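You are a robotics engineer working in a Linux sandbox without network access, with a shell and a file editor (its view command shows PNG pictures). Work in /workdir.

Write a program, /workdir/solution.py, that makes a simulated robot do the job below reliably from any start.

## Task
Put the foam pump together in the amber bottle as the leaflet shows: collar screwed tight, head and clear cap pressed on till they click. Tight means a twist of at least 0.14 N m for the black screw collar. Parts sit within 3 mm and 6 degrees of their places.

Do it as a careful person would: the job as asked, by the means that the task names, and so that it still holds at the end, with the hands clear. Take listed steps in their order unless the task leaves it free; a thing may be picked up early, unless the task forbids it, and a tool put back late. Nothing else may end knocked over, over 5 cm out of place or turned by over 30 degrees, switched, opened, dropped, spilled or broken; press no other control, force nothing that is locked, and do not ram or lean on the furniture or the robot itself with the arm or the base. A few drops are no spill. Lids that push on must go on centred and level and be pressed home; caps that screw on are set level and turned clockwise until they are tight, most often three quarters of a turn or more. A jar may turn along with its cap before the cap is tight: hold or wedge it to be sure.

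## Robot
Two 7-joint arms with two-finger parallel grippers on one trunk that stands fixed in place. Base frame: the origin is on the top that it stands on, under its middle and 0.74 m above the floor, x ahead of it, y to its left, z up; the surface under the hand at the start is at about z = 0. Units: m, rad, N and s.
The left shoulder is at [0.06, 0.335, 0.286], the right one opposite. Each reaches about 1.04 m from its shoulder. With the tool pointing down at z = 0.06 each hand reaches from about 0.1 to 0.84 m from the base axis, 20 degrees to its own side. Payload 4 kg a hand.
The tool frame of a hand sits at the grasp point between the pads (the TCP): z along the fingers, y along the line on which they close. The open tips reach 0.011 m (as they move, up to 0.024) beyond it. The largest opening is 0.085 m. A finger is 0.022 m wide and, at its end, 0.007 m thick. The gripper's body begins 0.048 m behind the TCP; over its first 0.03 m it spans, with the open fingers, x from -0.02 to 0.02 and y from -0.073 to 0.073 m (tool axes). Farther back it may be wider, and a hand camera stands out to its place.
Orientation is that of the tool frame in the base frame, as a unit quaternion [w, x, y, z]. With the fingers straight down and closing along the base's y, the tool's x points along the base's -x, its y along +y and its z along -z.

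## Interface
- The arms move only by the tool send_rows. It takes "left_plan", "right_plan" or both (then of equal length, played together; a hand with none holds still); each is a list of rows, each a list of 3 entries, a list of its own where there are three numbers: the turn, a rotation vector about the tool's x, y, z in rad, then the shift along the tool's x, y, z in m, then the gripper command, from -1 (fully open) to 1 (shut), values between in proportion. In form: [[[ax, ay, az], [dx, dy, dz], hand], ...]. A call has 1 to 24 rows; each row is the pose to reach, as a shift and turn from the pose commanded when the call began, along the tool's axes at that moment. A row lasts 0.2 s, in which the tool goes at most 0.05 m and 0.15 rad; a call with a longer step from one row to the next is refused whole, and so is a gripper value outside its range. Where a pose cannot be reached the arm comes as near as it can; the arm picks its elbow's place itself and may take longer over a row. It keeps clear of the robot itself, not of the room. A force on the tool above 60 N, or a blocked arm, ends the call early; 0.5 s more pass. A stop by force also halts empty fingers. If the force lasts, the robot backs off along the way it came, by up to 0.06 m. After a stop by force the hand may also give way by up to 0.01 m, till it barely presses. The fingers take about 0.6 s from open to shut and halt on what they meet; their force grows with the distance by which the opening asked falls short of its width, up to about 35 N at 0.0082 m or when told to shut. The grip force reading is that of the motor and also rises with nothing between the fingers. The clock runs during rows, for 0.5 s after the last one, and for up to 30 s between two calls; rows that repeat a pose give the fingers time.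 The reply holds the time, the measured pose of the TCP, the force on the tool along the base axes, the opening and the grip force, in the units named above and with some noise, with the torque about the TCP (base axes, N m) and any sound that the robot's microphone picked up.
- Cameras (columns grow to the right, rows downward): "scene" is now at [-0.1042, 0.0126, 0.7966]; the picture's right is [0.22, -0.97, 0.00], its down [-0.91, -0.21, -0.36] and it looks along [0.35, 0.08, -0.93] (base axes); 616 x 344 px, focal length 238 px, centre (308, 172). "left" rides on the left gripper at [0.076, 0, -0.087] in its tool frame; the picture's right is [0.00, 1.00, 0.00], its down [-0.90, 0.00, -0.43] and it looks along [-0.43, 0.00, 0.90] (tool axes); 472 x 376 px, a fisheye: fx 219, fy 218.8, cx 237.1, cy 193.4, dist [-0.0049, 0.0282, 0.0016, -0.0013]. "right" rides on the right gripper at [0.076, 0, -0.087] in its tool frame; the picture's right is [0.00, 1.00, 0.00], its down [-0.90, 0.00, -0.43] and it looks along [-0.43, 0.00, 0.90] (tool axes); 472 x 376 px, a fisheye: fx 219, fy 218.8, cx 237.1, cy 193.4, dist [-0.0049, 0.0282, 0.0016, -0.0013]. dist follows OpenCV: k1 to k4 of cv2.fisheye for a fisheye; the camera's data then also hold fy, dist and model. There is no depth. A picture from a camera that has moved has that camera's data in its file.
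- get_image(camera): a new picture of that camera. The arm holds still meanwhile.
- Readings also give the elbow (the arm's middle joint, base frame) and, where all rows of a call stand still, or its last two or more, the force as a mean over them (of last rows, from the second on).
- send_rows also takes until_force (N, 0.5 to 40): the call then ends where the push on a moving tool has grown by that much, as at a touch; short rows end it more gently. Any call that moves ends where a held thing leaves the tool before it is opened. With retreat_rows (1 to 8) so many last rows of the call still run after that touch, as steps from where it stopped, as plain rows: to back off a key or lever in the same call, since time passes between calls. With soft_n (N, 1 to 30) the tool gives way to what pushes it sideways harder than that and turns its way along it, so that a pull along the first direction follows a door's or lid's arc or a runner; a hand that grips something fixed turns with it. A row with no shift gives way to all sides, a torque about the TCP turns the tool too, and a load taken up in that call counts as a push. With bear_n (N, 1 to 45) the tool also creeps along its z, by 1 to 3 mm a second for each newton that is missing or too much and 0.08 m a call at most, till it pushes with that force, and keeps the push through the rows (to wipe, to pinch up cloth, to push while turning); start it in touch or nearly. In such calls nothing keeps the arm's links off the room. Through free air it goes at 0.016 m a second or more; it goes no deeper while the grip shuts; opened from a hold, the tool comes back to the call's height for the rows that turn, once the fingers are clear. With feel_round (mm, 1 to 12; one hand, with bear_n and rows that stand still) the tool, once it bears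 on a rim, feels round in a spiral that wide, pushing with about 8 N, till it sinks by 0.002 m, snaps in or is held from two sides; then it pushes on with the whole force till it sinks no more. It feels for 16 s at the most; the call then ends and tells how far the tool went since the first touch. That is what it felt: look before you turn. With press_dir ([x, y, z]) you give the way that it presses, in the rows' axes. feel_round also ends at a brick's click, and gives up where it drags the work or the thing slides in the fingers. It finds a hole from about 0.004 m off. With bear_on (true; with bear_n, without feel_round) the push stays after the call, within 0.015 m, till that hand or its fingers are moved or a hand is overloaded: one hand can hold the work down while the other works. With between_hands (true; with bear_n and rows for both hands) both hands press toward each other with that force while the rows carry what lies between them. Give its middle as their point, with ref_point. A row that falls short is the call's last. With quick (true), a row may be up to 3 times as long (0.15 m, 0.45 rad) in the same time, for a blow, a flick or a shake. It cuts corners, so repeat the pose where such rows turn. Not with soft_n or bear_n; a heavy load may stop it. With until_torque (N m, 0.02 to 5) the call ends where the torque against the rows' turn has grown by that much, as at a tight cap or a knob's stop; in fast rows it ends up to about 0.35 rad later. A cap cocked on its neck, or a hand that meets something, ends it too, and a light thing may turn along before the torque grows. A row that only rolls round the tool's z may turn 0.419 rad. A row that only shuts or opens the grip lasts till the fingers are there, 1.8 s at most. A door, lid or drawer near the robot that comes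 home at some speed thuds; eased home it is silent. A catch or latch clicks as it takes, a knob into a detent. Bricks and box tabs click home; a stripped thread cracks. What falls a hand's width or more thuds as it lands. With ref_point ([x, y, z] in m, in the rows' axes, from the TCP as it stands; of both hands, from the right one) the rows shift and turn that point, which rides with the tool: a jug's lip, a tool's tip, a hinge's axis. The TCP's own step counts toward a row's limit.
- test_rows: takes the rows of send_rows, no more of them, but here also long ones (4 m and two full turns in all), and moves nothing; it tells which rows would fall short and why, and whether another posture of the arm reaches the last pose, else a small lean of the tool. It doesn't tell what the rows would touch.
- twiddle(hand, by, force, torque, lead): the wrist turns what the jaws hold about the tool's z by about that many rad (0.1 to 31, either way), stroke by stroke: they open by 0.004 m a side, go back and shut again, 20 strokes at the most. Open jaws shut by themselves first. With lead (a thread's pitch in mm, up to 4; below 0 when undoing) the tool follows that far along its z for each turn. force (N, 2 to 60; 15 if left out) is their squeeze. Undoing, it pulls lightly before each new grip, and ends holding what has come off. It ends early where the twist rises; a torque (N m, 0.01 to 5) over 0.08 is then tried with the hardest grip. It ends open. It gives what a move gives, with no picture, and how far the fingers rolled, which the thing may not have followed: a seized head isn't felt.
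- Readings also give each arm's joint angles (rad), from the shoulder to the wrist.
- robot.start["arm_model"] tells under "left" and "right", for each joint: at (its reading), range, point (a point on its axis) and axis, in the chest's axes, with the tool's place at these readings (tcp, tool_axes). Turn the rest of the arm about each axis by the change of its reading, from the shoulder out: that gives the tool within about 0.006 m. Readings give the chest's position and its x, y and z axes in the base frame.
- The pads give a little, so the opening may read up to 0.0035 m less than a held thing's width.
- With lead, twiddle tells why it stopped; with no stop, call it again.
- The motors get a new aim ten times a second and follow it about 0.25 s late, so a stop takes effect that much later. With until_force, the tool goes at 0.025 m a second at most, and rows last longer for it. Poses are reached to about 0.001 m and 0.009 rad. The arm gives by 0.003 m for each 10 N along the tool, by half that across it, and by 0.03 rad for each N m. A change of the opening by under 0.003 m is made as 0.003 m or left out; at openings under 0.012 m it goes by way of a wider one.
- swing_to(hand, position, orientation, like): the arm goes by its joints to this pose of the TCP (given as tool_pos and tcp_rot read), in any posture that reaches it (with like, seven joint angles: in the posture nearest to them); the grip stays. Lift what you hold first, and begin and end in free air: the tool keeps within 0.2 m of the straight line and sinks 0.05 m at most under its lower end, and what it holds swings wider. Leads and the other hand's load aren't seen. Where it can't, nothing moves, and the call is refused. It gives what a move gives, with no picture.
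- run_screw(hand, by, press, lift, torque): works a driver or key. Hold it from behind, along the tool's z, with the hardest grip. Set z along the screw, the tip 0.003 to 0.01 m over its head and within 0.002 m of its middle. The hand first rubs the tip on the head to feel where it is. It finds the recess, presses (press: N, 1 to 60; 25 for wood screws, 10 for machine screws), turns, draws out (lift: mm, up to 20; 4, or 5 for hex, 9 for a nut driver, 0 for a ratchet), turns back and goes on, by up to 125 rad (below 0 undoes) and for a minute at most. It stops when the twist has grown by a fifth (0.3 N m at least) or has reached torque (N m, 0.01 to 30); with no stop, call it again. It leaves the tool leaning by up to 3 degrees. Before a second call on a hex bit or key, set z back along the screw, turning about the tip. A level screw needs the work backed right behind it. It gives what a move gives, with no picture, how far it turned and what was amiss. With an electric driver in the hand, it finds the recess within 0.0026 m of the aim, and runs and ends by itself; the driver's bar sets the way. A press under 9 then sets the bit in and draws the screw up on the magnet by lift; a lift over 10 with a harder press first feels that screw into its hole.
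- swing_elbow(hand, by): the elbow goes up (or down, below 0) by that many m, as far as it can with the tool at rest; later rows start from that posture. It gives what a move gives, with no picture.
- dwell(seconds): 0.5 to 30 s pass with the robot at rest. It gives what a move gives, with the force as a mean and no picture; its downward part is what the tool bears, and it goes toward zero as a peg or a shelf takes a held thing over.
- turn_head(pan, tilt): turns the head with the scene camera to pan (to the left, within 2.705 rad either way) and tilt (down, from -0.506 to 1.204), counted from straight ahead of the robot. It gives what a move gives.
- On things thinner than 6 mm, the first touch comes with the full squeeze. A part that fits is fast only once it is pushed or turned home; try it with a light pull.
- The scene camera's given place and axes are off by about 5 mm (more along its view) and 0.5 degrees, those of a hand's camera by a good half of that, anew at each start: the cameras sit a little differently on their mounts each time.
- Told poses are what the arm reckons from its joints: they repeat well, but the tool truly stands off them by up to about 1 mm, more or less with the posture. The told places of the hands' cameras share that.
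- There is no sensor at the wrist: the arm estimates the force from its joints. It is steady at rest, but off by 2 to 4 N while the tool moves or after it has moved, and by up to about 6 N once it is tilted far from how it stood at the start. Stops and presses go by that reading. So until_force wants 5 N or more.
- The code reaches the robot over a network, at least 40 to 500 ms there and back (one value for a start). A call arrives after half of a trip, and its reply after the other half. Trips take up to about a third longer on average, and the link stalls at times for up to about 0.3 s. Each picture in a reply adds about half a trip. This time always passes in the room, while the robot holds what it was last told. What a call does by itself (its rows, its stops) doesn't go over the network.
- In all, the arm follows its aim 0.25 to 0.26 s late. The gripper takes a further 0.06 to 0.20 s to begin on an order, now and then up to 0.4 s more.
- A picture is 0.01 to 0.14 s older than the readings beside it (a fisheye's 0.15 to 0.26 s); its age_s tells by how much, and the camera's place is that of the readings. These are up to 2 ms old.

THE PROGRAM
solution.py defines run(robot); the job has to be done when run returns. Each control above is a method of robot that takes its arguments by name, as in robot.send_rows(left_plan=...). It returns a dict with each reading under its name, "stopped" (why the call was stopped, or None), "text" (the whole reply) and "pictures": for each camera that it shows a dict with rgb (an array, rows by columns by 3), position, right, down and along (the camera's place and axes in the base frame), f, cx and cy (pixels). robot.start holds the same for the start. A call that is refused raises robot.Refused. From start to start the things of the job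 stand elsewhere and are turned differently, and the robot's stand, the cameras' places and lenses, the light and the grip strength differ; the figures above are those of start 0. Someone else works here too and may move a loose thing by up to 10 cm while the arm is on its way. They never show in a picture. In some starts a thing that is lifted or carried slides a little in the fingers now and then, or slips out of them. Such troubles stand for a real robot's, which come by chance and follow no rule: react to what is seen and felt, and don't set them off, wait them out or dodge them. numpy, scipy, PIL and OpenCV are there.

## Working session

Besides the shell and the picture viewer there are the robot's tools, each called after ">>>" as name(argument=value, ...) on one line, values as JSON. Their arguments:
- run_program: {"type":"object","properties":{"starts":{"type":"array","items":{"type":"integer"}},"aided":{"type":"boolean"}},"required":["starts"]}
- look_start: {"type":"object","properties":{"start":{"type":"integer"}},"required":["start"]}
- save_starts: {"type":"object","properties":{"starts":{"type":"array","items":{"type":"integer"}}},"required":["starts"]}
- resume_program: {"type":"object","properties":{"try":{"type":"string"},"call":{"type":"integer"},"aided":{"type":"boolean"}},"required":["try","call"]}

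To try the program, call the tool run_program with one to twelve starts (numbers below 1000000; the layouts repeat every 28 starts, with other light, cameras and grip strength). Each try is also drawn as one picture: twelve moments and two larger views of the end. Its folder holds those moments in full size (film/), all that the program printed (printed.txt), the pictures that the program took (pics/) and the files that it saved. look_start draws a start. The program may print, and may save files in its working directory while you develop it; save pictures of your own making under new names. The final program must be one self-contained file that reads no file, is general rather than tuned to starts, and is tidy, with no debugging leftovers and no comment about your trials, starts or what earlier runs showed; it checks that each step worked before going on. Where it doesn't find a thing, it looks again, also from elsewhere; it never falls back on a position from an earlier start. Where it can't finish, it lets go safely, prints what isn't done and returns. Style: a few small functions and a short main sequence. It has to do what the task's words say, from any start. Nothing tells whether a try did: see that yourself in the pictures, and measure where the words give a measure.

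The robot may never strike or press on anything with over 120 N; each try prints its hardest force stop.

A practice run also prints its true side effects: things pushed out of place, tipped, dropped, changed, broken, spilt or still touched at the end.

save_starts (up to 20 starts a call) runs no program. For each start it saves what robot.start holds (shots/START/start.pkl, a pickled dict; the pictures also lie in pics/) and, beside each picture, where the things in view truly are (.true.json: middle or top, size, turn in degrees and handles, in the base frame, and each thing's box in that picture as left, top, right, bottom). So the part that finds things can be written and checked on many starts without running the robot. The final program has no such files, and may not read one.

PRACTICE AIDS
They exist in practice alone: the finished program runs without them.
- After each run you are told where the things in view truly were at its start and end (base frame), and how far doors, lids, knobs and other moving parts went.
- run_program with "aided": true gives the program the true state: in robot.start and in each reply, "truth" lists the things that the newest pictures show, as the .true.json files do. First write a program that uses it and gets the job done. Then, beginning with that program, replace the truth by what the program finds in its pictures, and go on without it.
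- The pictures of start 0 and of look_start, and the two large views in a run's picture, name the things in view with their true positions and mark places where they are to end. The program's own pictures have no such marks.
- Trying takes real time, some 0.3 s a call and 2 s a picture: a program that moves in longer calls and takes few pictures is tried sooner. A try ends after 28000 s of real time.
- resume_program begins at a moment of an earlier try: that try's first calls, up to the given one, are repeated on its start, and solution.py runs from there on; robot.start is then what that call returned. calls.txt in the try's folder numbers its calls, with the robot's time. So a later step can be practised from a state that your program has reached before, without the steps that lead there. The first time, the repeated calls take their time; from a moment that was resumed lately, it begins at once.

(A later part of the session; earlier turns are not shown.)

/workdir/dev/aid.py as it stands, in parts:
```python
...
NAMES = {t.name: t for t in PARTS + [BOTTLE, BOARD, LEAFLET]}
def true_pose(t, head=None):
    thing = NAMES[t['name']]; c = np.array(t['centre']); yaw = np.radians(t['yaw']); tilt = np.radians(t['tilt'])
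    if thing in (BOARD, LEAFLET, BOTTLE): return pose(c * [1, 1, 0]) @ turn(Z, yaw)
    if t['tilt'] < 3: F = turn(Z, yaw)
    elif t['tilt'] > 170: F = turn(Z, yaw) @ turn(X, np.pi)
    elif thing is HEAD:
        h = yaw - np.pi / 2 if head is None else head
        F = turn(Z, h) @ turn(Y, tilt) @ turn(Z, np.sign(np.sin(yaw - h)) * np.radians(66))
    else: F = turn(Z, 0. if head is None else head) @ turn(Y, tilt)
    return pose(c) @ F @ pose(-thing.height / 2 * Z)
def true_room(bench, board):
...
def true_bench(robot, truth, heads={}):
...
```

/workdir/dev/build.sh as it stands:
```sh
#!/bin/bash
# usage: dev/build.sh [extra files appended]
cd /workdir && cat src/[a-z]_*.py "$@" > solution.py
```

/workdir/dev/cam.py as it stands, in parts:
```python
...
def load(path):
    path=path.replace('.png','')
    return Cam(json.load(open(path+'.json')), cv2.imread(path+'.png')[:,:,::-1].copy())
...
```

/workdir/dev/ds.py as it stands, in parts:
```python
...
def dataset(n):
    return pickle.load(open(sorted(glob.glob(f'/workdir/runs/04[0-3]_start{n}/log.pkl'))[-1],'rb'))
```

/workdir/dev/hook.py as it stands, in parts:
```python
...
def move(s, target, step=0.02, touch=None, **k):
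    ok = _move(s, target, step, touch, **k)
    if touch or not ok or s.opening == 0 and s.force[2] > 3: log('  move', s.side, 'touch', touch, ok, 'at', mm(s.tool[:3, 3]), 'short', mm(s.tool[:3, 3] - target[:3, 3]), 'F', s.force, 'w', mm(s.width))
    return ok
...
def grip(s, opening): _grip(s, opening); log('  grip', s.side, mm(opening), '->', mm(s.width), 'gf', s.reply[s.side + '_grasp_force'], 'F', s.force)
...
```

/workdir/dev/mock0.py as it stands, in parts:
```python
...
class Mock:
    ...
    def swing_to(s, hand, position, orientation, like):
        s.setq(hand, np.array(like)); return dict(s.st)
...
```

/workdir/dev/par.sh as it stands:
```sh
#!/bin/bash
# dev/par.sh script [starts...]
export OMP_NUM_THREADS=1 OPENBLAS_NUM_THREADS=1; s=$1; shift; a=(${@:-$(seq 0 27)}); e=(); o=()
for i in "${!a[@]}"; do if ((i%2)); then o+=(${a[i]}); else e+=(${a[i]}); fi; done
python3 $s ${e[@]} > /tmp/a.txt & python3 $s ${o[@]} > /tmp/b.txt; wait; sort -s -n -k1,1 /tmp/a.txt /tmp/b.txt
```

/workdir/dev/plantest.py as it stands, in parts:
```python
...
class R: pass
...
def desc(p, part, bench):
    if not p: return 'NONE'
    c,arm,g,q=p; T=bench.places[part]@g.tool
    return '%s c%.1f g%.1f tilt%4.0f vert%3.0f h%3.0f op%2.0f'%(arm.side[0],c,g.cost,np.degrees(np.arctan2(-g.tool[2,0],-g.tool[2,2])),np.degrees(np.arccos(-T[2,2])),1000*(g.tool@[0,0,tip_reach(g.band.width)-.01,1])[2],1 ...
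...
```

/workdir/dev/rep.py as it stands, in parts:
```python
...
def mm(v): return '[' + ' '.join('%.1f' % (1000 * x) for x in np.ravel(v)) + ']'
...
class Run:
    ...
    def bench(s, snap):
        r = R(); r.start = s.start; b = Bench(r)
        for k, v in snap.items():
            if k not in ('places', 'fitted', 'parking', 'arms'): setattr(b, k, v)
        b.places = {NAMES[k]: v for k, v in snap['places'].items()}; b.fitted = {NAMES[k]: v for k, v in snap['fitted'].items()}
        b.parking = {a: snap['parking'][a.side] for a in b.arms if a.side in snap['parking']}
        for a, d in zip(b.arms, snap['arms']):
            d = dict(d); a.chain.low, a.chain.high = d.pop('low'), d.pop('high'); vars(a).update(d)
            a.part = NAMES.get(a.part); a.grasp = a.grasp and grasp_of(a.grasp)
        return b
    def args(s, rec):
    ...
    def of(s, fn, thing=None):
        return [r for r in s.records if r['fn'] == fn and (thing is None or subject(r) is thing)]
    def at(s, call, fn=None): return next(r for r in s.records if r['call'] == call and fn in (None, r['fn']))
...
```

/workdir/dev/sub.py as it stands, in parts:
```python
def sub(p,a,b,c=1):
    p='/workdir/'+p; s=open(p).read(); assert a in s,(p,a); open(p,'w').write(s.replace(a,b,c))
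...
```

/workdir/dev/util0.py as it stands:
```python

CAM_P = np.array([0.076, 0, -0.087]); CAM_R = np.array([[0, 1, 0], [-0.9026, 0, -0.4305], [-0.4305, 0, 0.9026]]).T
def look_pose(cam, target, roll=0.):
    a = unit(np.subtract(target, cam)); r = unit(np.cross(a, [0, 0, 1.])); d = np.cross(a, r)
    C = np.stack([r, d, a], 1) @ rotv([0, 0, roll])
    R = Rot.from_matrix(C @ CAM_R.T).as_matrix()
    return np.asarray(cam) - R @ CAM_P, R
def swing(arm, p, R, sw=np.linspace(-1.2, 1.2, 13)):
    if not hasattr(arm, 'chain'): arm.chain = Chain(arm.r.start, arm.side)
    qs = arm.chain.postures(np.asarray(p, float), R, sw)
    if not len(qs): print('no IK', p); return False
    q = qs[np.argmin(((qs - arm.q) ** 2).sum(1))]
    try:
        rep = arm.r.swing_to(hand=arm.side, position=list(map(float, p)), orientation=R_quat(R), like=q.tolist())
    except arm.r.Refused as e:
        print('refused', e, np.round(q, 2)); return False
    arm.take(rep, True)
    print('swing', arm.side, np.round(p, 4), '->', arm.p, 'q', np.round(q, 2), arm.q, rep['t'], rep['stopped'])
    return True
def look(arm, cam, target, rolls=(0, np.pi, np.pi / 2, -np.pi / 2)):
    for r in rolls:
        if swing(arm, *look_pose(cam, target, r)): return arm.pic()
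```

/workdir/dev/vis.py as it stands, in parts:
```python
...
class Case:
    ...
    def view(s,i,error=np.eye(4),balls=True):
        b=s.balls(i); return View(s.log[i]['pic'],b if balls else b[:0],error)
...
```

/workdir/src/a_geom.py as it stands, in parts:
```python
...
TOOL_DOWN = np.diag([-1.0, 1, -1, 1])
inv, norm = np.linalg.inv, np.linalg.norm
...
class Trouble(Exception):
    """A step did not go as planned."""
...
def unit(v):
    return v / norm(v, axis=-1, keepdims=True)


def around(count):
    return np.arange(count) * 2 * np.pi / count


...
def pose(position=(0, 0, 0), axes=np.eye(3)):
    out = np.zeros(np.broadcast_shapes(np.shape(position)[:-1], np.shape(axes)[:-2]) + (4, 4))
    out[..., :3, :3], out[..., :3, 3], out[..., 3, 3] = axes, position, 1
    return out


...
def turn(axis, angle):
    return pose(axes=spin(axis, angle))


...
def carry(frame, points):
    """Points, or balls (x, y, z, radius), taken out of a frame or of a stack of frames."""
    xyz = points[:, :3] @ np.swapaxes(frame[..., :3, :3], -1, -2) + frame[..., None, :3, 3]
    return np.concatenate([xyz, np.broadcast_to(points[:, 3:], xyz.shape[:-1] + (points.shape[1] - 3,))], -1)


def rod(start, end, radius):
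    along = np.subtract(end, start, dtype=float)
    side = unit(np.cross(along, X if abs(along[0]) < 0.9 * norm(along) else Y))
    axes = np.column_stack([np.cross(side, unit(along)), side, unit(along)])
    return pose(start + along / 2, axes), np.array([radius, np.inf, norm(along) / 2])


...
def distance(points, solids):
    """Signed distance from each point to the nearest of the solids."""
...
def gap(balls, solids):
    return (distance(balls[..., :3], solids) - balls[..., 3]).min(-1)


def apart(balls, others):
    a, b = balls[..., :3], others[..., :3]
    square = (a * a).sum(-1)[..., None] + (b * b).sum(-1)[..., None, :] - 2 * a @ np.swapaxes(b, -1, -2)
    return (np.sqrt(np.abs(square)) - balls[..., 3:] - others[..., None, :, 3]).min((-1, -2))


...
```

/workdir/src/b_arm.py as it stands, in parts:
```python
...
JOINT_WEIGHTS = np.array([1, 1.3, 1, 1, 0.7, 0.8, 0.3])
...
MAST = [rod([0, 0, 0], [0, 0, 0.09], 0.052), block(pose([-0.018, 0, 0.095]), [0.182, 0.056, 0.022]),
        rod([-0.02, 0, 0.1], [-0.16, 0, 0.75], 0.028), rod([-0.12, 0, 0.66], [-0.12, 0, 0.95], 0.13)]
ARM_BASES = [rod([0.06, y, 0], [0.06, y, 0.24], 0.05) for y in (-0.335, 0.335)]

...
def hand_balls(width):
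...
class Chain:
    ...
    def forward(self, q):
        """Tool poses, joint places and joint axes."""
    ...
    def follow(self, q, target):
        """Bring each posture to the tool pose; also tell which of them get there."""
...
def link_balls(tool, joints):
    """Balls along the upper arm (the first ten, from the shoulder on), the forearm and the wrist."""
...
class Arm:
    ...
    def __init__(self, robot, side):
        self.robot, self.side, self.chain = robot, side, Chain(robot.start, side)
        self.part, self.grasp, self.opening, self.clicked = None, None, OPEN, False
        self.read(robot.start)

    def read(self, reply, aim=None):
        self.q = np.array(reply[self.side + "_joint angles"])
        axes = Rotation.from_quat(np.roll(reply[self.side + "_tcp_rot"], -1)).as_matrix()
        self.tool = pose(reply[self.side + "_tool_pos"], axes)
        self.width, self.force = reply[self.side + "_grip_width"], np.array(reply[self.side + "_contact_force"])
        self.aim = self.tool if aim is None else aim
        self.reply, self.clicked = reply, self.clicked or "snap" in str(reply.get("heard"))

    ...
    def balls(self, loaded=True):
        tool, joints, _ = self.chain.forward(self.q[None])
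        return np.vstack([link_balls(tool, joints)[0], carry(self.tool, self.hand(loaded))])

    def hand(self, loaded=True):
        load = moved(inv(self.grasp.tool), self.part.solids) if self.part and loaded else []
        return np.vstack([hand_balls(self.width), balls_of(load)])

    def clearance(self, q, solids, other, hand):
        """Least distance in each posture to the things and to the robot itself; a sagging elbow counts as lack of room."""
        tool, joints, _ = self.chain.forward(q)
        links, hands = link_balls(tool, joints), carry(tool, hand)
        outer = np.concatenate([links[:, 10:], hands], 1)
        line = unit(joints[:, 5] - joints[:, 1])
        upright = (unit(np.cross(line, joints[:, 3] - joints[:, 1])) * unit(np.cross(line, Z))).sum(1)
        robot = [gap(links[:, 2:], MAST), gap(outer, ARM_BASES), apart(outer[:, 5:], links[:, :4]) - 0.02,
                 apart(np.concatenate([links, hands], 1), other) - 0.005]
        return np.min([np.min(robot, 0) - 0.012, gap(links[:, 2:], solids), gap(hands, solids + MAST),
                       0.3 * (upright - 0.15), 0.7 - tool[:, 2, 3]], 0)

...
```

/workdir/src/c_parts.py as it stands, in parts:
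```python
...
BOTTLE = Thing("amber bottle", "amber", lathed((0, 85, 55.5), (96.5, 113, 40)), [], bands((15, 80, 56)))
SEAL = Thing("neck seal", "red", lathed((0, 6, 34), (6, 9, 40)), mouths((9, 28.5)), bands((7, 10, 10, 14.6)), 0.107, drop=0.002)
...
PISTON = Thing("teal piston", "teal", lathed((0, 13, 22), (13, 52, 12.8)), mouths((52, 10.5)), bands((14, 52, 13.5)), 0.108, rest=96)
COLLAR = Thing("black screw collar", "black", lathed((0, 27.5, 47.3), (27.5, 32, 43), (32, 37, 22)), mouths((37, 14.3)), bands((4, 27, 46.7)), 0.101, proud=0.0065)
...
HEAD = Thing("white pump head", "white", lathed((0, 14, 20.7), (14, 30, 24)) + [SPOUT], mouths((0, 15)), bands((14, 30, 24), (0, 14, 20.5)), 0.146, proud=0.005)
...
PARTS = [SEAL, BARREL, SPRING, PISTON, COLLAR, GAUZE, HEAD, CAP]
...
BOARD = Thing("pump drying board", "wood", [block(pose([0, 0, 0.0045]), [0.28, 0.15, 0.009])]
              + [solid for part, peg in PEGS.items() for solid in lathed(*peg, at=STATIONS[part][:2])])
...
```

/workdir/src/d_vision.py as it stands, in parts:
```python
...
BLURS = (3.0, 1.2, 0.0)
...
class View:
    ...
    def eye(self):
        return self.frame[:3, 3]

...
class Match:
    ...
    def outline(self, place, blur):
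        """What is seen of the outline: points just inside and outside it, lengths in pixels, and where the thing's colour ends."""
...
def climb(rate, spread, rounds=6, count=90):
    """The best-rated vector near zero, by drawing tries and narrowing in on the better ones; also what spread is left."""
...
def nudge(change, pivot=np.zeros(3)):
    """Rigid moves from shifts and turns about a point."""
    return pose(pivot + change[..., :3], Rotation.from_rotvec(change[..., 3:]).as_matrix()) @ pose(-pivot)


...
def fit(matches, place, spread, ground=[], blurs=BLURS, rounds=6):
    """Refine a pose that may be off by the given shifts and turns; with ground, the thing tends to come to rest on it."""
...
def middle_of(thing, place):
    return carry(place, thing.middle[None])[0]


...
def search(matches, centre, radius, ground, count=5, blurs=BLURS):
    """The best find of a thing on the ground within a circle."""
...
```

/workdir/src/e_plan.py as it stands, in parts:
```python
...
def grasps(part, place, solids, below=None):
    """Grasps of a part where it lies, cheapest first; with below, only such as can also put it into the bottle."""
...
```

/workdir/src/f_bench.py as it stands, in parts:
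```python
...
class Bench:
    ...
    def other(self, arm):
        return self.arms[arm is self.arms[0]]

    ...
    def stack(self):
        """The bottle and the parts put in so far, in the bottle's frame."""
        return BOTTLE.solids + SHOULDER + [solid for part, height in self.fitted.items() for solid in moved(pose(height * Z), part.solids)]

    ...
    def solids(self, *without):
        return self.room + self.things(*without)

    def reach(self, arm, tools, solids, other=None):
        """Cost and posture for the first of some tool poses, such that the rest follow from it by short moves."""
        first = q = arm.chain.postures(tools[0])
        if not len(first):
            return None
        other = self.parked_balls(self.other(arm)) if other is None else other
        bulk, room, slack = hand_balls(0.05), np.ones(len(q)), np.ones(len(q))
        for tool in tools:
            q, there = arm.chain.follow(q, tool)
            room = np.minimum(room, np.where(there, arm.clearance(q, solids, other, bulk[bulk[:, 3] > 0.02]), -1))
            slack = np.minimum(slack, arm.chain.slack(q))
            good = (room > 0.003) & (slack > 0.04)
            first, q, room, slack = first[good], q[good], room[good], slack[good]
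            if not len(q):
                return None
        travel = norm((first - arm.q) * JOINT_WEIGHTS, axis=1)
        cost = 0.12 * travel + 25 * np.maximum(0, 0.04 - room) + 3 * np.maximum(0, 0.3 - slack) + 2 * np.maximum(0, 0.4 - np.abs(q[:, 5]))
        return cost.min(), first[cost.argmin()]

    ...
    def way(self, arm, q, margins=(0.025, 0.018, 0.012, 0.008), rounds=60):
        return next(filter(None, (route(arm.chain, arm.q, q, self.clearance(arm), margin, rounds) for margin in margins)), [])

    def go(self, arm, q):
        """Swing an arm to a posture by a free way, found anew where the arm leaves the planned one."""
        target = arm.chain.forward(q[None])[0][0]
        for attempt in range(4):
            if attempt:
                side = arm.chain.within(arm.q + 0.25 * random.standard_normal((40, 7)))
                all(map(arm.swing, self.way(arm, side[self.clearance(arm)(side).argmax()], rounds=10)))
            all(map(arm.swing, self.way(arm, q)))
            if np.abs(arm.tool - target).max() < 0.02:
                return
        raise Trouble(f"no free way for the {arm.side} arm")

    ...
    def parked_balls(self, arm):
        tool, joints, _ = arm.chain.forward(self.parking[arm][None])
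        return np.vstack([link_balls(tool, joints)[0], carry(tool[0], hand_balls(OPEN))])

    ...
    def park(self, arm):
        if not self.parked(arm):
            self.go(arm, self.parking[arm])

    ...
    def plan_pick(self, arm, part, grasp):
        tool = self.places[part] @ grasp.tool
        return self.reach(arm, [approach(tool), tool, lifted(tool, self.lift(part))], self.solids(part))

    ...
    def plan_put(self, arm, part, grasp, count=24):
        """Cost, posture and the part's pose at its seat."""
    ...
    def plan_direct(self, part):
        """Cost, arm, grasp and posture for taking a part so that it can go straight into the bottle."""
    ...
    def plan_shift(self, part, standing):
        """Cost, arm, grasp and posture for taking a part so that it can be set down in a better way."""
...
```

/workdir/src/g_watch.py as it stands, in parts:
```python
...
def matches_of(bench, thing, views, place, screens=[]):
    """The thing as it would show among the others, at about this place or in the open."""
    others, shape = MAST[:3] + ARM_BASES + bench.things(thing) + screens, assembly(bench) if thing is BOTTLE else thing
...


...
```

View /tmp/m.png

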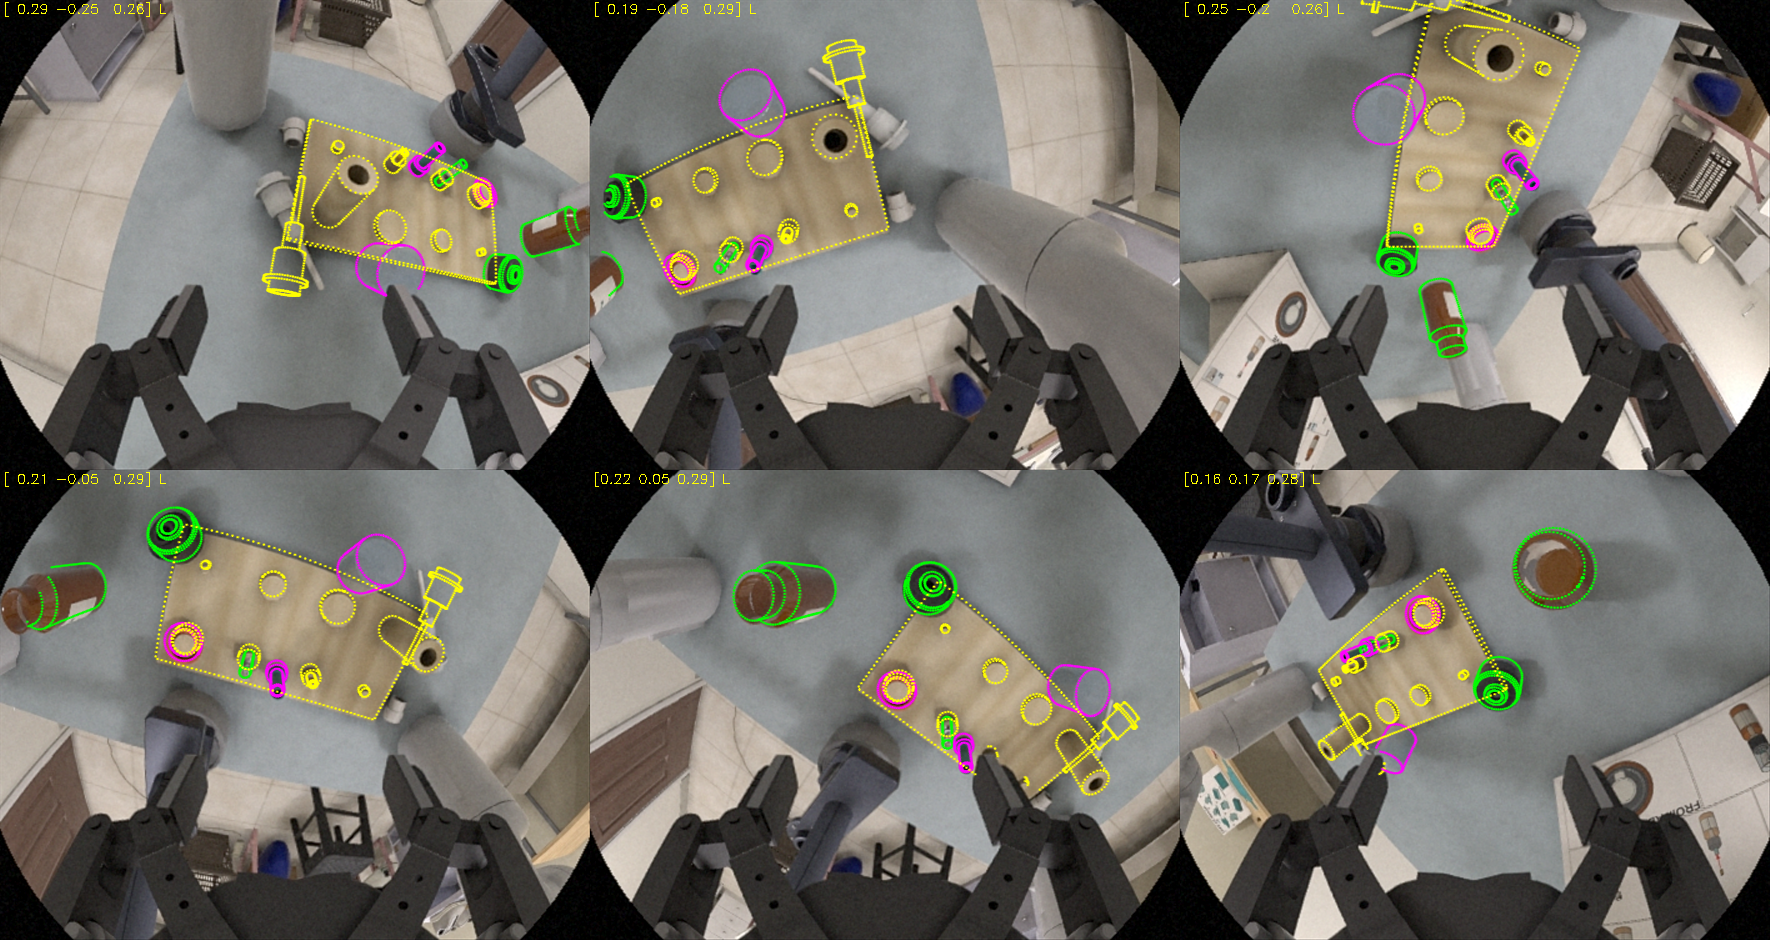

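```bash
cd /workdir && cat > /tmp/t25.py <<'EOF'
exec(open('/workdir/dev/rep.py').read())
def joint(b, views, full):
    place = b.places[BOARD]; ms = matches_of(b, BOARD, views, place); total = np.eye(4)
    pivot = np.array([0, 0.033, 0.104])
    for blur, k in ((3., 1), (1.2, .5), (0., .2), (0., .1)):
        outs = [m.outline(place, blur) for m in ms]
        def split(x): return nudge(x[..., :6], place[:3, 3]) @ place, nudge(x[..., 6:], pivot)
        def rate(x):
            P, E = split(x); return sum(m.rate(o, m.view.frame @ inv(E) @ inv(m.view.frame) @ P, blur) for m, o in zip(ms, outs))
        x = climb(rate, k * np.array([.002, .002, 0, 0, 0, .01, *[full] * 3, .01, .01, .004]), 8)
        q = rate(x[None])[0] / sum(o[1].sum() for o in outs)
        place, E = split(x); total = total @ E
        for v in views: v.frame = v.frame @ E
    return place, total, q
for name in sys.argv[1:]:
    r = Run(name); rec = r.of('spot', BOTTLE)[0]
    for full in (None, 0, 0.001):
        b, th, views, c, rad = r.args(rec)
        sides = [[np.allclose(a[3], arm.camera_error) for arm in b.arms].index(True) for a in rec['args'][2][1]]
        main = int(np.mean(sides) > .5); views = [v for v, s in zip(views, sides) if s == main]
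        if full is not None:
            P, E, q = joint(b, views, full); b.places[BOARD] = P
            s = 'q%.2f rot %s t %s' % (q, np.round(np.degrees(Rotation.from_matrix(E[:3, :3]).as_rotvec()), 2), mm((E @ [0, .033, .104, 1])[:3] - [0, .033, .104]))
        else: s = 'n %d' % len(views)
        errs = []
        for th in (BOTTLE, SEAL, COLLAR, PISTON):
            t = rec['truth'].get(th.name)
            if t and t['tilt'] < 3:
                T = true_pose(t); T[2, 3] += 0
                for m in matches_of(b, th, views, T):
                    f = fit([m], T, [.002] * 3 + [0] * 3, blurs=BLURS[1:]); ray = unit(middle_of(th, T) - m.view.eye); d = (f.place - T)[:3, 3]
                    if f.quality > .15 and f.length > 80: errs.append(norm(d - ray * (ray @ d)))
        print(name[-7:], full, s, 'bearing rms %.2f n %d' % (1000 * np.sqrt(np.mean(np.square(errs))), len(errs)))
EOF
export OMP_NUM_THREADS=1; python3 /tmp/t25.py 059_start28 059_start29 059_start30 051_start2 051_start4 > /tmp/a.txt & python3 /tmp/t25.py 059_start32 059_start33 059_start34 051_start19 051_start24 > /tmp/b.txt; wait; cat /tmp/a.txt /tmp/b.txt
```

```text
start28 None n 6 bearing rms 1.38 n 18
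start28 0 q0.31 rot [ 0.01  0.27 -0.14] t [0.0 0.0 0.0] bearing rms 1.27 n 18
start28 0.001 q0.32 rot [-0.28  0.23 -0.2 ] t [0.3 -0.4 -1.6] bearing rms 1.18 n 18
start29 None n 6 bearing rms 1.73 n 18
start29 0 q0.31 rot [0.18 0.33 0.1 ] t [0.0 0.0 0.0] bearing rms 1.60 n 17
start29 0.001 q0.35 rot [ 0.09 -0.01 -0.04] t [1.1 0.4 -2.0] bearing rms 1.88 n 17
start30 None n 6 bearing rms 3.58 n 17
start30 0 q0.31 rot [ 0.71 -0.26  0.25] t [0.0 0.0 0.0] bearing rms 1.49 n 17
start30 0.001 q0.32 rot [ 0.53 -0.2   0.3 ] t [-0.3 -0.4 -1.1] bearing rms 1.57 n 17
_start2 None n 6 bearing rms 1.04 n 15
_start2 0 q0.34 rot [-0.18 -0.23 -0.03] t [0.0 0.0 -0.0] bearing rms 0.99 n 15
_start2 0.001 q0.36 rot [-0.14 -0.36 -0.07] t [0.5 0.8 -1.0] bearing rms 1.30 n 15
_start4 None n 6 bearing rms 1.10 n 20
_start4 0 q0.38 rot [0.12 0.03 0.14] t [0.0 0.0 -0.0] bearing rms 0.95 n 20
_start4 0.001 q0.39 rot [ 0.15 -0.23  0.08] t [0.9 0.4 -0.9] bearing rms 1.02 n 20
start32 None n 6 bearing rms 1.33 n 22
start32 0 q0.33 rot [ 0.14 -0.04 -0.06] t [-0.0 -0.0 0.0] bearing rms 1.08 n 22
start32 0.001 q0.35 rot [ 0.05 -0.2  -0.14] t [0.9 -0.0 -0.9] bearing rms 1.20 n 22
start33 None n 6 bearing rms 1.16 n 10
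start33 0 q0.33 rot [ 0.21 -0.07  0.01] t [0.0 -0.0 0.0] bearing rms 1.26 n 10
start33 0.001 q0.35 rot [-0.1  -0.05  0.04] t [-0.3 -0.4 -2.1] bearing rms 0.99 n 10
start34 None n 6 bearing rms 2.12 n 20
start34 0 q0.30 rot [ 0.37  0.44 -0.26] t [0.0 0.0 0.0] bearing rms 1.44 n 20
start34 0.001 q0.33 rot [ 0.12  0.36 -0.24] t [0.0 -0.1 -1.9] bearing rms 0.97 n 20
start19 None n 6 bearing rms 1.26 n 15
start19 0 q0.30 rot [ 0.18 -0.18  0.2 ] t [0.0 -0.0 -0.0] bearing rms 1.21 n 15
start19 0.001 q0.33 rot [ 0.04 -0.14  0.12] t [0.5 0.7 -1.7] bearing rms 1.63 n 15
start24 None n 5 bearing rms 1.29 n 19
start24 0 q0.31 rot [ 0.06 -0.17 -0.09] t [-0.0 0.0 0.0] bearing rms 1.03 n 18
start24 0.001 q0.32 rot [-0.23 -0.33 -0.07] t [0.7 -0.6 -1.6] bearing rms 1.19 n 19
```

```bash
cd /workdir && cat > /tmp/t26.py <<'EOF'
exec(open('/workdir/dev/rep.py').read())
r = Run('059_start33'); rec = r.at(42, 'spot'); b = r.args(rec)[0]; arm = b.arms[0]; o = b.arms[1]
print('q', arm.q, 'other', o.q, 'park', b.parking[o], b.parking[arm], arm.chain.low, arm.chain.high)
plan = b.plan_put(arm, SEAL, arm.grasp); q = plan[1]; print(plan[0], q)
def parts(arm, q, solids, other, hand):
    tool, joints, _ = arm.chain.forward(q)
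    links, hands = link_balls(tool, joints), carry(tool, hand)
    outer = np.concatenate([links[:, 10:], hands], 1)
    line = unit(joints[:, 5] - joints[:, 1])
    upright = (unit(np.cross(line, joints[:, 3] - joints[:, 1])) * unit(np.cross(line, Z))).sum(1)
    return dict(mast=gap(links[:, 2:], MAST) - .012, bases=gap(outer, ARM_BASES) - .012, self=apart(outer[:, 5:], links[:, :4]) - 0.032, other=apart(np.concatenate([links, hands], 1), other) - 0.017, lsol=gap(links[:, 2:], solids), hsol=gap(hands, solids + MAST), up=0.3 * (upright - 0.15))
print('tool', arm.tool[:3,3], arm.chain.forward(q[None])[0][0])
for k, v in parts(arm, np.linspace(arm.q, q, 9), b.solids(), o.balls(), arm.hand()).items(): print(k, v)
t0 = time.time(); print(b.way(arm, q), time.time() - t0)
EOF
python3 /tmp/t26.py; sed -n 36,40p runs/059_start33/calls.txt
```

```text
q [-1.538 -0.888 -1.868  1.874 -1.395  1.55   2.117] other [ 0.262 -0.7    1.361  1.765  0.663  1.497 -2.438] park [ 0.283 -0.749  1.312  1.768  0.709  1.541 -2.499] [-1.963 -0.698 -1.158  2.331 -1.234  1.842 -2.334] [-3.054 -2.199 -3.054  0.035 -3.054 -2.042 -3.054] [3.054 0.    3.054 2.531 3.054 2.042 3.054]
0.49810487944147364 [-2.395 -1.065  1.776  1.361  1.032  1.497  1.825]
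tool [ 0.217 -0.133  0.157] [[-0.754  0.657  0.     0.176]
 [ 0.657  0.754  0.    -0.207]
 [-0.     0.    -1.     0.168]
 [ 0.     0.     0.     1.   ]]
mast [ 0.044  0.065  0.092  0.123  0.115 -0.001 -0.075  0.056  0.23 ]
bases [0.164 0.311 0.286 0.295 0.33  0.344 0.36  0.175 0.045]
self [0.195 0.209 0.196 0.176 0.174 0.195 0.222 0.25  0.285]
other [0.148 0.27  0.275 0.284 0.297 0.315 0.296 0.093 0.039]
lsol [ 0.093  0.068 -0.045 -0.071  0.029  0.073  0.079  0.07   0.062]
hsol [ 0.05  -0.019  0.007 -0.043 -0.047 -0.052 -0.039  0.019  0.008]
up [ 0.142  0.066 -0.03  -0.172 -0.34  -0.251 -0.116 -0.009  0.085]
[] 25.77305793762207
36 138.7 s swing_to
37 155.3 s swing_to
38 172.2 s swing_to
39 196.8 s swing_to
40 197.0 s get_image
```

```bash
cd /workdir && cat > /tmp/t27.py <<'EOF'
exec(open('/tmp/t26.py').read().split("r = Run")[0]); exec('def parts' + open('/tmp/t26.py').read().split('def parts')[1].split("print('tool'")[0])
r = Run('059_start32'); rec = r.at(24, 'spot'); b = r.args(rec)[0]; arm = b.arms[0]; o = b.arms[1]
o.q = b.parking[o]; o.tool = o.chain.forward(o.q[None])[0][0]
Q = np.array([[-1.597, -1.166, -2.414, 0.646, -0.661, 1.471, 0.676], [-1.611, -1.122, -2.351, 0.693, -0.723, 1.501, 0.705], [-1.628, -1.122, -2.351, 0.726, -0.81, 1.482, 0.494],[-1.634, -1.093, -2.375, 0.682, -0.675, 1.496, 0.731]])
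tool, joints, _ = arm.chain.forward(Q); print(tool[:, :3, 3], 'elbow', joints[:, 3], 'wrist', joints[:,5])
for k, v in parts(arm, Q, b.solids(), o.balls(), arm.hand()).items(): print(k, v)
lb = link_balls(tool, joints)
for i, s in enumerate(MAST): print('mast', i, (distance(lb[..., :3], [s]) - lb[..., 3]).min(1), (distance(lb[..., :3], [s]) - lb[..., 3]).argmin(1))
print(b.plan_direct(SEAL)[3])
for g in itertools.islice(grasps(SEAL, b.places[SEAL], b.solids(SEAL), b.stack()), 12):
    for a in b.arms:
        p = b.plan_pick(a, SEAL, g)
        if p: print(a.side, round(g.cost, 2), round(p[0], 2), p[1], {k: round(float(v[0]), 3) for k, v in parts(a, p[1][None], b.solids(), b.parked_balls(b.other(a)), a.hand()).items()})
EOF
python3 /tmp/t27.py; grep -h "pick seal" -A3 runs/05[01]_start4/log.txt | cut -c1-200
```

```text
[[ 0.182 -0.344  0.103]
 [ 0.201 -0.331  0.128]
 [ 0.194 -0.336  0.122]
 [ 0.219 -0.331  0.147]] elbow [[ 0.054 -0.059  0.448]
 [ 0.059 -0.051  0.464]
 [ 0.066 -0.051  0.464]
 [ 0.067 -0.046  0.475]] wrist [[ 0.182 -0.344  0.413]
 [ 0.208 -0.327  0.438]
 [ 0.225 -0.32   0.43 ]
 [ 0.218 -0.321  0.457]]
mast [0.048 0.056 0.061 0.065]
bases [-0.016  0.004  0.     0.021]
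self [0.393 0.388 0.385 0.389]
other [0.009 0.018 0.02  0.023]
lsol [0.012 0.015 0.015 0.017]
hsol [0.046 0.058 0.066 0.061]
up [0.187 0.179 0.179 0.184]
mast 0 [0.243 0.251 0.252 0.257] [4 4 4 3]
mast 1 [0.235 0.243 0.243 0.248] [4 4 4 4]
mast 2 [0.06  0.068 0.073 0.077] [8 8 8 8]
mast 3 [0.159 0.144 0.146 0.135] [9 9 9 9]
[-1.599 -1.168 -2.415  0.643 -0.661  1.472  0.675]
left 4.46 1.08 [-1.599 -1.168 -2.415  0.643 -0.661  1.472  0.675] {'mast': 0.049, 'bases': -0.016, 'self': 0.393, 'other': 0.01, 'lsol': 0.012, 'hsol': 0.045, 'up': 0.187}
left 4.46 1.12 [-1.667 -1.161 -2.66   0.582 -0.442  1.457  0.067] {'mast': 0.071, 'bases': -0.009, 'self': 0.398, 'other': 0.013, 'lsol': 0.011, 'hsol': 0.055, 'up': 0.223}
left 4.46 1.18 [-1.685 -1.189 -2.665  0.512 -0.441  1.491 -0.47 ] {'mast': 0.074, 'bases': 0.009, 'self': 0.404, 'other': 0.018, 'lsol': 0.008, 'hsol': 0.061, 'up': 0.223}
left 4.46 1.68 [-1.749 -1.196 -2.904  0.465 -0.221  1.492 -1.051] {'mast': 0.093, 'bases': 0.007, 'self': 0.407, 'other': 0.024, 'lsol': 0.006, 'hsol': 0.045, 'up': 0.246}
left 4.46 1.67 [-1.768 -1.19  -2.904  0.48  -0.221  1.484 -2.076] {'mast': 0.099, 'bases': 0.023, 'self': 0.406, 'other': 0.038, 'lsol': 0.007, 'hsol': 0.032, 'up': 0.246}
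left 4.46 1.18 [-1.717 -1.18  -2.663  0.535 -0.441  1.48  -2.522] {'mast': 0.084, 'bases': 0.013, 'self': 0.402, 'other': 0.04, 'lsol': 0.008, 'hsol': 0.037, 'up': 0.223}
left 4.46 1.36 [-1.704 -1.152 -2.657  0.604  2.699 -1.446  0.115] {'mast': 0.082, 'bases': 0.015, 'self': 0.396, 'other': 0.017, 'lsol': 0.011, 'hsol': 0.056, 'up': 0.223}
  25   108  pick seal left g2.9 tilt  -0 vert  0 h 17 op 5
  26   112     grip left [20.0] -> [19.6] gf 0.1 F [-0.8  2.8 -0.6]
  32   124   confirm seal -> None q0.53/286 [-0.9 -2.4 -0.5] tilt 0/0 cpu 0.0
  34   130     move left touch 6.0 False at [209.5 -353.3 49.8] short [0.2 0.4 7.1] F [1.9 0.1 2.5] w [19.6]
```

```bash
cd /workdir && cat > /tmp/t28.py <<'EOF'
exec(open('/tmp/t27.py').read().split("tool, joints, _ = arm.chain.forward(Q)")[0])
Q = np.vstack([Q, (Q[0] + Q[1]) / 2])
tool, joints, _ = arm.chain.forward(Q)
H = hand_balls(0.02); hb = carry(tool, H)
d = distance(hb[..., :3], ARM_BASES) - hb[..., 3]; print(d.min(1), H[d.argmin(1)], hb[np.arange(len(Q)), d.argmin(1)])
ob = o.balls(); lb = np.concatenate([link_balls(tool, joints), hb], 1)
D = norm(lb[:, :, None, :3] - ob[:, :3], axis=-1) - lb[:, :, None, 3] - ob[:, 3]
for k in range(len(Q)): i, j = np.unravel_index(D[k].argmin(), D[k].shape); print(D[k].min().round(3), i, j, lb[k, i], ob[j])
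EOF
python3 /tmp/t28.py; grep -n "test_rows" dev/exp*.py dev/util0.py | head -3
```

```text
[0.005 0.026 0.025 0.042 0.016] [[ 0.007  0.054 -0.073  0.013]
 [ 0.007  0.054 -0.073  0.013]
 [-0.007  0.054 -0.073  0.013]
 [ 0.007  0.054 -0.073  0.013]
 [ 0.007  0.054 -0.073  0.013]] [[ 0.128 -0.338  0.176  0.013]
 [ 0.149 -0.326  0.202  0.013]
 [ 0.148 -0.329  0.2    0.013]
 [ 0.165 -0.324  0.22   0.013]
 [ 0.138 -0.332  0.189  0.013]]
0.026 39 0 [ 0.143 -0.394  0.261  0.027] [ 0.055 -0.327  0.286  0.06 ]
0.038 39 0 [ 0.168 -0.381  0.288  0.027] [ 0.055 -0.327  0.286  0.06 ]
0.053 31 0 [ 0.148 -0.329  0.2    0.013] [ 0.055 -0.327  0.286  0.06 ]
0.05 39 0 [ 0.181 -0.377  0.307  0.027] [ 0.055 -0.327  0.286  0.06 ]
0.031 39 0 [ 0.156 -0.388  0.274  0.027] [ 0.055 -0.327  0.286  0.06 ]
```

```bash
cd /workdir && cat > dev/exp16.py <<'EOF'

def run(robot):
    np.set_printoptions(precision=3, suppress=True, linewidth=200)
    out = open('log.txt', 'w')
    def P(*a): print(*a, file=out, flush=True)
    bench = true_bench(robot, robot.start['truth'])
    arm = bench.arms[0]; arm.grip(0.03); other = bench.arms[1]; bench.park(other)
    def gaps(tool):
        hb = carry(tool, hand_balls(arm.width)); d = distance(hb[:, :3], ARM_BASES) - hb[:, 3]
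        return 'base %.0f ball %s mast %.0f other %.0f' % (1000 * d.min(), hand_balls(arm.width)[d.argmin()], 1000 * gap(hb, MAST), 1000 * apart(hb, other.balls()))
    first = True
    for start, way in (([0.2, -0.26, 0.13], [-0.14, -0.075, 0]), ([0.2, -0.05, 0.16], [-0.2, 0.05, 0])):
      for yaw in around(6):
        tool = pose(start) @ turn(Z, yaw) @ TOOL_DOWN
        found = bench.reach(arm, [tool], bench.solids())
        if not found: P('no reach', yaw); continue
        try: bench.go(arm, found[1])
        except Trouble: P('no way'); continue
        step = arm.aim[:3, :3].T @ unit(np.array(way)) * 0.006
        rows = [[[0, 0, 0], (step * k).tolist(), 0.3] for k in range(1, 25)]
        rep = robot.test_rows(left_plan=rows)
        P(round(yaw, 2), rep['text'][:330] if first else rep['text'][:130]); first = False
        import re
        m = re.search(r'rows? (\d+)', rep['text'])
        if m: P('    rows fall short at', gaps(arm.aim @ pose(step * int(m.group(1)))))
        base = arm.aim
        for k in range(2, 25):
            T = base @ pose(step * k); hb = carry(T, hand_balls(arm.width))
            if min(gap(hb, ARM_BASES + MAST), apart(hb, other.balls())) > 0.045: continue
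            if min(gap(hb, ARM_BASES + MAST), apart(hb, other.balls())) < 0.003: P('    not refused up to', gaps(T)); break
            q = arm.chain.follow(arm.q[None], T)[0][0]
            try: arm.read(robot.swing_to(hand='left', position=T[:3, 3].tolist(), orientation=np.roll(Rotation.from_matrix(T[:3, :3]).as_quat(), 1).tolist(), like=q.tolist()), T)
            except robot.Refused as e: P('    swing refused at', gaps(T), str(e)[:60]); break
        arm.move(base)
EOF
dev/build.sh dev/aid.py dev/exp16.py
```

```text
(no output)
```

>>> run_program(starts=[24], aided=true)

```text
start 24: the program ran to its end; ended at 166 s after 126 calls; force stops 0; side effects: none; picture: runs/060_start24/film.png
truly, at the start (base frame, m): amber bottle middle [0.199, 0.166, 0.057], turned -102.0 degrees; neck seal middle [0.112, 0.015, 0.026], turned -90.0 degrees; pump barrel middle [0.192, -0.195, 0.072], turned -90.0 degrees; pump spring middle [0.112, -0.055, 0.035], turned -90.0 degrees; teal piston middle [0.172, 0.005, 0.035], turned -25.0 degrees; yellow gauze insert middle [0.112, -0.125, 0.031], turned -90.0 degrees; black screw collar middle [0.192, -0.055, 0.028], turned -90.0 degrees; white pump head middle [0.032, -0.241, 0.011], turned -141.0 degrees; clear dust cap middle [0.192, -0.125, 0.036], turned -90.0 degrees; leaflet middle [0.414, 0.129, 0.133], turned -81.0 degrees; pump drying board middle [0.152, -0.09, 0.047], turned -90.0 degrees
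truly, at the end (base frame, m): amber bottle middle [0.199, 0.166, 0.057], turned -102.0 degrees; neck seal middle [0.112, 0.015, 0.026], turned -90.0 degrees; pump barrel middle [0.192, -0.195, 0.072], turned -90.0 degrees; pump spring middle [0.112, -0.055, 0.035], turned -90.0 degrees; teal piston middle [0.172, 0.005, 0.035], turned -25.0 degrees; yellow gauze insert middle [0.112, -0.125, 0.031], turned -90.0 degrees; black screw collar middle [0.192, -0.055, 0.028], turned -90.0 degrees; white pump head middle [0.032, -0.241, 0.011], turned -141.0 degrees; clear dust cap middle [0.192, -0.125, 0.036], turned -90.0 degrees; pump drying board middle [0.152, -0.09, 0.047], turned -90.0 degrees; leaflet middle [0.414, 0.129, 0.133], turned -81.0 degrees
```

```bash
cd /workdir && cat runs/060_start24/log.txt | cut -c1-350
```

```text
no reach 0.0
no reach 1.0471975511965976
2.09 left hand would fall short: row 7, 8, 9, 10, 11, 12, 13, 14, 15, 16, 17, 18, 19, 20, 21, 22, 23, 24 (row 7: the arm would meet the robot's body; short by 0.008 m and 0.0 rad; no clear posture reaches the last pose from here)
    rows fall short at base -1 ball [-0.007  0.055 -0.075  0.013] mast 236 other 19
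    swing refused at base 5 ball [-0.007  0.055 -0.075  0.013] mast 236 other 25 it found no way there; nothing moved
3.14 left hand would fall short: row 8, 9, 10, 11, 12, 13, 14, 15, 16, 17, 18, 19, 20, 21, 22, 23, 24 (row 8: the arm would meet the ot
    rows fall short at base 1 ball [-0.042  0.    -0.107  0.025] mast 223 other 7
    swing refused at base 7 ball [-0.042  0.    -0.107  0.025] mast 222 other 12 it found no way there; nothing moved
4.19 left hand would fall short: row 8, 9, 10, 11, 12, 13, 14, 15, 16, 17, 18, 19, 20, 21, 22, 23, 24 (row 8: the arm would meet the ot
    rows fall short at base 3 ball [-0.042  0.    -0.107  0.025] mast 230 other 11
    swing refused at base 3 ball [-0.042  0.    -0.107  0.025] mast 230 other 11 it found no way there; nothing moved
5.24 left hand would fall short: row 7, 8, 9, 10, 11, 12, 13, 14, 15, 16, 17, 18, 19, 20, 21, 22, 23, 24 (row 7: the arm would meet the
    rows fall short at base -1 ball [ 0.007 -0.055 -0.075  0.013] mast 204 other 18
    swing refused at base 5 ball [ 0.007 -0.055 -0.075  0.013] mast 203 other 23 it found no way there; nothing moved
0.0 left hand would fall short: row 23, 24 (row 23: the arm would meet the robot's body; short by 0.008 m and 0.0 rad; no clear postur
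    rows fall short at base 200 ball [ 0.007 -0.055 -0.075  0.013] mast -8 other 191
    not refused up to base 199 ball [ 0.007 -0.055 -0.075  0.013] mast -2 other 190
1.05 every row is in reach
2.09 every row is in reach
3.14 every row is in reach
4.19 every row is in reach
5.24 every row is in reach
```

```bash
cd /workdir && python3 - <<'EOF'
import sys; sys.path.insert(0,'/workdir/dev')
from sub import *
sub('src/b_arm.py','ARM_BASES = [rod([0.06, y, 0], [0.06, y, 0.24], 0.05) for y in (-0.335, 0.335)]','ARM_BASES = [rod([0.06, y, 0], [0.06, y, 0.24], 0.06) for y in (-0.335, 0.335)]      # with the room the robot leaves round them')
sub('src/b_arm.py','''        robot = [gap(links[:, 2:], MAST), gap(outer, ARM_BASES), apart(outer[:, 5:], links[:, :4]) - 0.02,
                 apart(np.concatenate([links, hands], 1), other) - 0.005]
        return np.min([np.min(robot, 0) - 0.012, gap(links[:, 2:], solids), gap(hands, solids + MAST),
                       0.3 * (upright - 0.15), 0.7 - tool[:, 2, 3]], 0)''','''        return np.min([gap(links[:, 2:], MAST) - 0.012, gap(outer, ARM_BASES), apart(outer[:, 5:], links[:, :4]) - 0.032,
                       apart(np.concatenate([links, hands], 1), other) - 0.017, gap(links[:, 2:], solids), gap(hands, solids + MAST),
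                       0.3 * (upright - 0.15), 0.7 - tool[:, 2, 3]], 0)''')
sub('src/b_arm.py','''OPEN, False
''','''OPEN, False
        self.shunned = []      # postures to which no way was found
''')
sub('src/f_bench.py','''        bulk, room, slack = hand_balls(0.05), np.ones(len(q)), np.ones(len(q))
''','''        bulk, room, slack = np.array([ball for ball in hand_balls(0.05) if ball[3] > 0.02]), np.ones(len(q)), np.ones(len(q))
''')
sub('src/f_bench.py','bulk[bulk[:, 3] > 0.02])','bulk)')
sub('src/f_bench.py','''        cost = 0.12 * travel + 25 * np.maximum(0, 0.04 - room) + 3 * np.maximum(0, 0.3 - slack) + 2 * np.maximum(0, 0.4 - np.abs(q[:, 5]))
''','''        detour = np.maximum(0, -arm.clearance((first + arm.q) / 2, solids, other, bulk))
        cost = 0.12 * travel + 5 * detour + 25 * np.maximum(0, 0.04 - room) + 3 * np.maximum(0, 0.3 - slack) + 2 * np.maximum(0, 0.4 - np.abs(q[:, 5]))
        cost += sum(np.maximum(0, 2 - norm((first - posture) * JOINT_WEIGHTS, axis=1)) for posture in arm.shunned)
''')
sub('src/f_bench.py','''        raise Trouble(f"no free way''','''        arm.shunned.append(q)
        raise Trouble(f"no free way''')
sub('dev/aid.py','return pose(c) @ F @ pose(-thing.height / 2 * Z)','return pose(c) @ F @ pose(-thing.height / 2 * Z - 0.0035 * X * (thing is HEAD))')
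sub('dev/aid.py',"elif t['tilt'] > 170: F = turn(Z, yaw) @ turn(X, np.pi)","elif t['tilt'] > 170: F = turn(Z, yaw + np.pi / 2 * (thing is HEAD)) @ turn(X, np.pi)")
sub('dev/rep.py',"a.part = NAMES.get(a.part);","a.shunned = list(getattr(a, 'shunned', [])); a.part = NAMES.get(a.part);")
EOF
cat > /tmp/t29.py <<'EOF'
import sys; args = sys.argv[1:]; sys.argv = sys.argv[:1]
exec(open('/workdir/dev/plantest.py').read().split("if __name__")[0])
from ds import dataset
for n in map(int, args):
    T = {}
    for e in dataset(n)['log'][:19]:
        for t in e['truth']:
            if t['centre'][2] < .5: T.setdefault(t['name'], t)
    r=R(); r.start=pickle.load(open(f'/workdir/shots/{n}/start.pkl','rb')); b = true_bench(r, T.values())
    for a in b.arms: a.q=b.parking[a]; a.tool=a.chain.forward(a.q[None])[0][0]
    for part in PARTS[:6]: b.places.pop(part, None); b.fitted[part] = part.seat
    P = b.places[HEAD]
    t0=time.time(); p=b.plan_direct(HEAD); s=desc(p,HEAD,b)
    if not p: s+=' | stand '+desc(b.plan_shift(HEAD,True),HEAD,b)+' | lie '+desc(b.plan_shift(HEAD,False),HEAD,b)
    print(n, np.round(P[:3,3]*1000), 'ax', np.round(P[:3,2],1), s, round(time.time()-t0,1))
EOF
dev/par.sh /tmp/t29.py; python3 /tmp/t26.py | head -3
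```

```text
0 [ 111. -262.   30.] ax [ 0. -0. -1.] NONE | stand NONE | lie l c5.3 g3.6 tilt-150 vert 30 h  0 op 4 5.8
1 [ 137. -169.   21.] ax [-1.   0.2  0. ] l c2.5 g1.1 tilt -90 vert  0 h  0 op 9 0.9
2 [ 114. -242.   12.] ax [-1.  -0.1  0. ] NONE | stand NONE | lie NONE 0.9
3 [  95. -249.   30.] ax [ 0. -0. -1.] NONE | stand NONE | lie r c4.2 g2.6 tilt 120 vert 60 h  8 op 6 6.3
4 [ 383. -561.   30.] ax [ 0. -0. -1.] NONE | stand NONE | lie r c2.7 g1.5 tilt 120 vert 60 h 14 op 9 14.9
5 [ 272. -426.   21.] ax [-0.8  0.5  0. ] l c4.2 g3.4 tilt  75 vert 21 h 10 op 9 1.3
6 [  21. -192.   12.] ax [ 0.3 -1.   0. ] l c3.3 g1.1 tilt  90 vert  0 h  0 op 9 0.7
7 [  14. -191.   12.] ax [ 0.9 -0.5  0. ] l c3.3 g1.1 tilt  90 vert  0 h  0 op 9 1.1
8 [  50. -145.   21.] ax [1.  0.3 0. ] l c2.1 g1.1 tilt -90 vert  0 h  0 op 9 0.9
9 [ 349. -522.   21.] ax [0.8 0.6 0. ] r c1.9 g1.1 tilt -90 vert  0 h  0 op 9 0.9
10 [ 379. -542.   30.] ax [ 0. -0. -1.] NONE | stand NONE | lie r c3.5 g1.6 tilt 120 vert 60 h 14 op 6 14.5
11 [ 382. -506.   21.] ax [-0.9  0.4  0. ] r c3.2 g2.3 tilt  90 vert 15 h  0 op 9 0.5
12 [ 438. -536.   12.] ax [-0.3 -1.   0. ] r c1.7 g1.1 tilt  90 vert  0 h  0 op 9 1.0
13 [  64. -164.   15.] ax [-0.6 -0.8  0. ] l c3.3 g2.2 tilt -90 vert 15 h  0 op 9 1.2
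14 [  72. -155.   14.] ax [-0.8  0.6  0. ] r c4.5 g3.1 tilt  75 vert 21 h 28 op 6 0.7
15 [ 331. -461.   21.] ax [ 1.  -0.2  0. ] r c2.4 g1.2 tilt -90 vert  0 h  0 op 6 0.7
16 [225. -58.  22.] ax [-0.4  0.9  0. ] r c2.4 g1.7 tilt -90 vert 15 h  0 op 9 1.0
17 [  73. -255.   12.] ax [-0.5  0.9  0. ] NONE | stand NONE | lie NONE 1.0
18 [  99. -220.   20.] ax [-1.  -0.2  0. ] l c4.5 g2.7 tilt-105 vert 21 h 20 op 9 1.0
19 [  61. -171.   12.] ax [-0.1  1.   0. ] l c4.1 g2.7 tilt -90 vert 15 h  0 op 9 0.4
20 [  67. -195.   21.] ax [ 1.  -0.1  0. ] l c2.5 g1.1 tilt  90 vert  0 h  0 op 9 0.9
21 [  70. -264.   12.] ax [-0.6  0.8  0. ] l c5.1 g3.6 tilt -75 vert 21 h 28 op 4 0.8
22 [ 144. -206.   22.] ax [-1.   0.1  0. ] l c2.6 g1.1 tilt -90 vert  0 h  0 op 9 1.1
23 [ 119. -158.   21.] ax [ 1.  -0.3  0. ] l c4.4 g2.8 tilt  75 vert 15 h  8 op 6 0.9
24 [  44. -251.   12.] ax [-0.6  0.8  0. ] l c4.6 g3.4 tilt -75 vert 21 h 28 op 9 1.2
25 [174.  90.  12.] ax [ 0.1 -1.   0. ] l c3.6 g2.9 tilt  45 vert 43 h  0 op 9 1.2
26 [ 100. -238.   21.] ax [-0.1  1.   0. ] l c3.8 g2.9 tilt  45 vert 45 h  0 op 9 0.9
27 [  96. -237.   21.] ax [0.8 0.6 0. ] l c4.4 g2.3 tilt -90 vert 15 h  0 op 9 0.8
q [-1.538 -0.888 -1.868  1.874 -1.395  1.55   2.117] other [ 0.262 -0.7    1.361  1.765  0.663  1.497 -2.438] park [ 0.283 -0.749  1.312  1.768  0.709  1.541 -2.499] [-1.963 -0.698 -1.158  2.331 -1.234  1.842 -2.334] [-3.054 -2.199 -3.054  0.035 -3.054 -2.042 -3.054] [3.054 0.    3.054 2.531 3.054 2.042 3.054]
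0.9999750273947043 [-1.508 -0.798 -2.533  1.216 -0.445  1.257 -1.365]
tool [ 0.217 -0.133  0.157] [[ 0.946  0.324 -0.     0.171]
```

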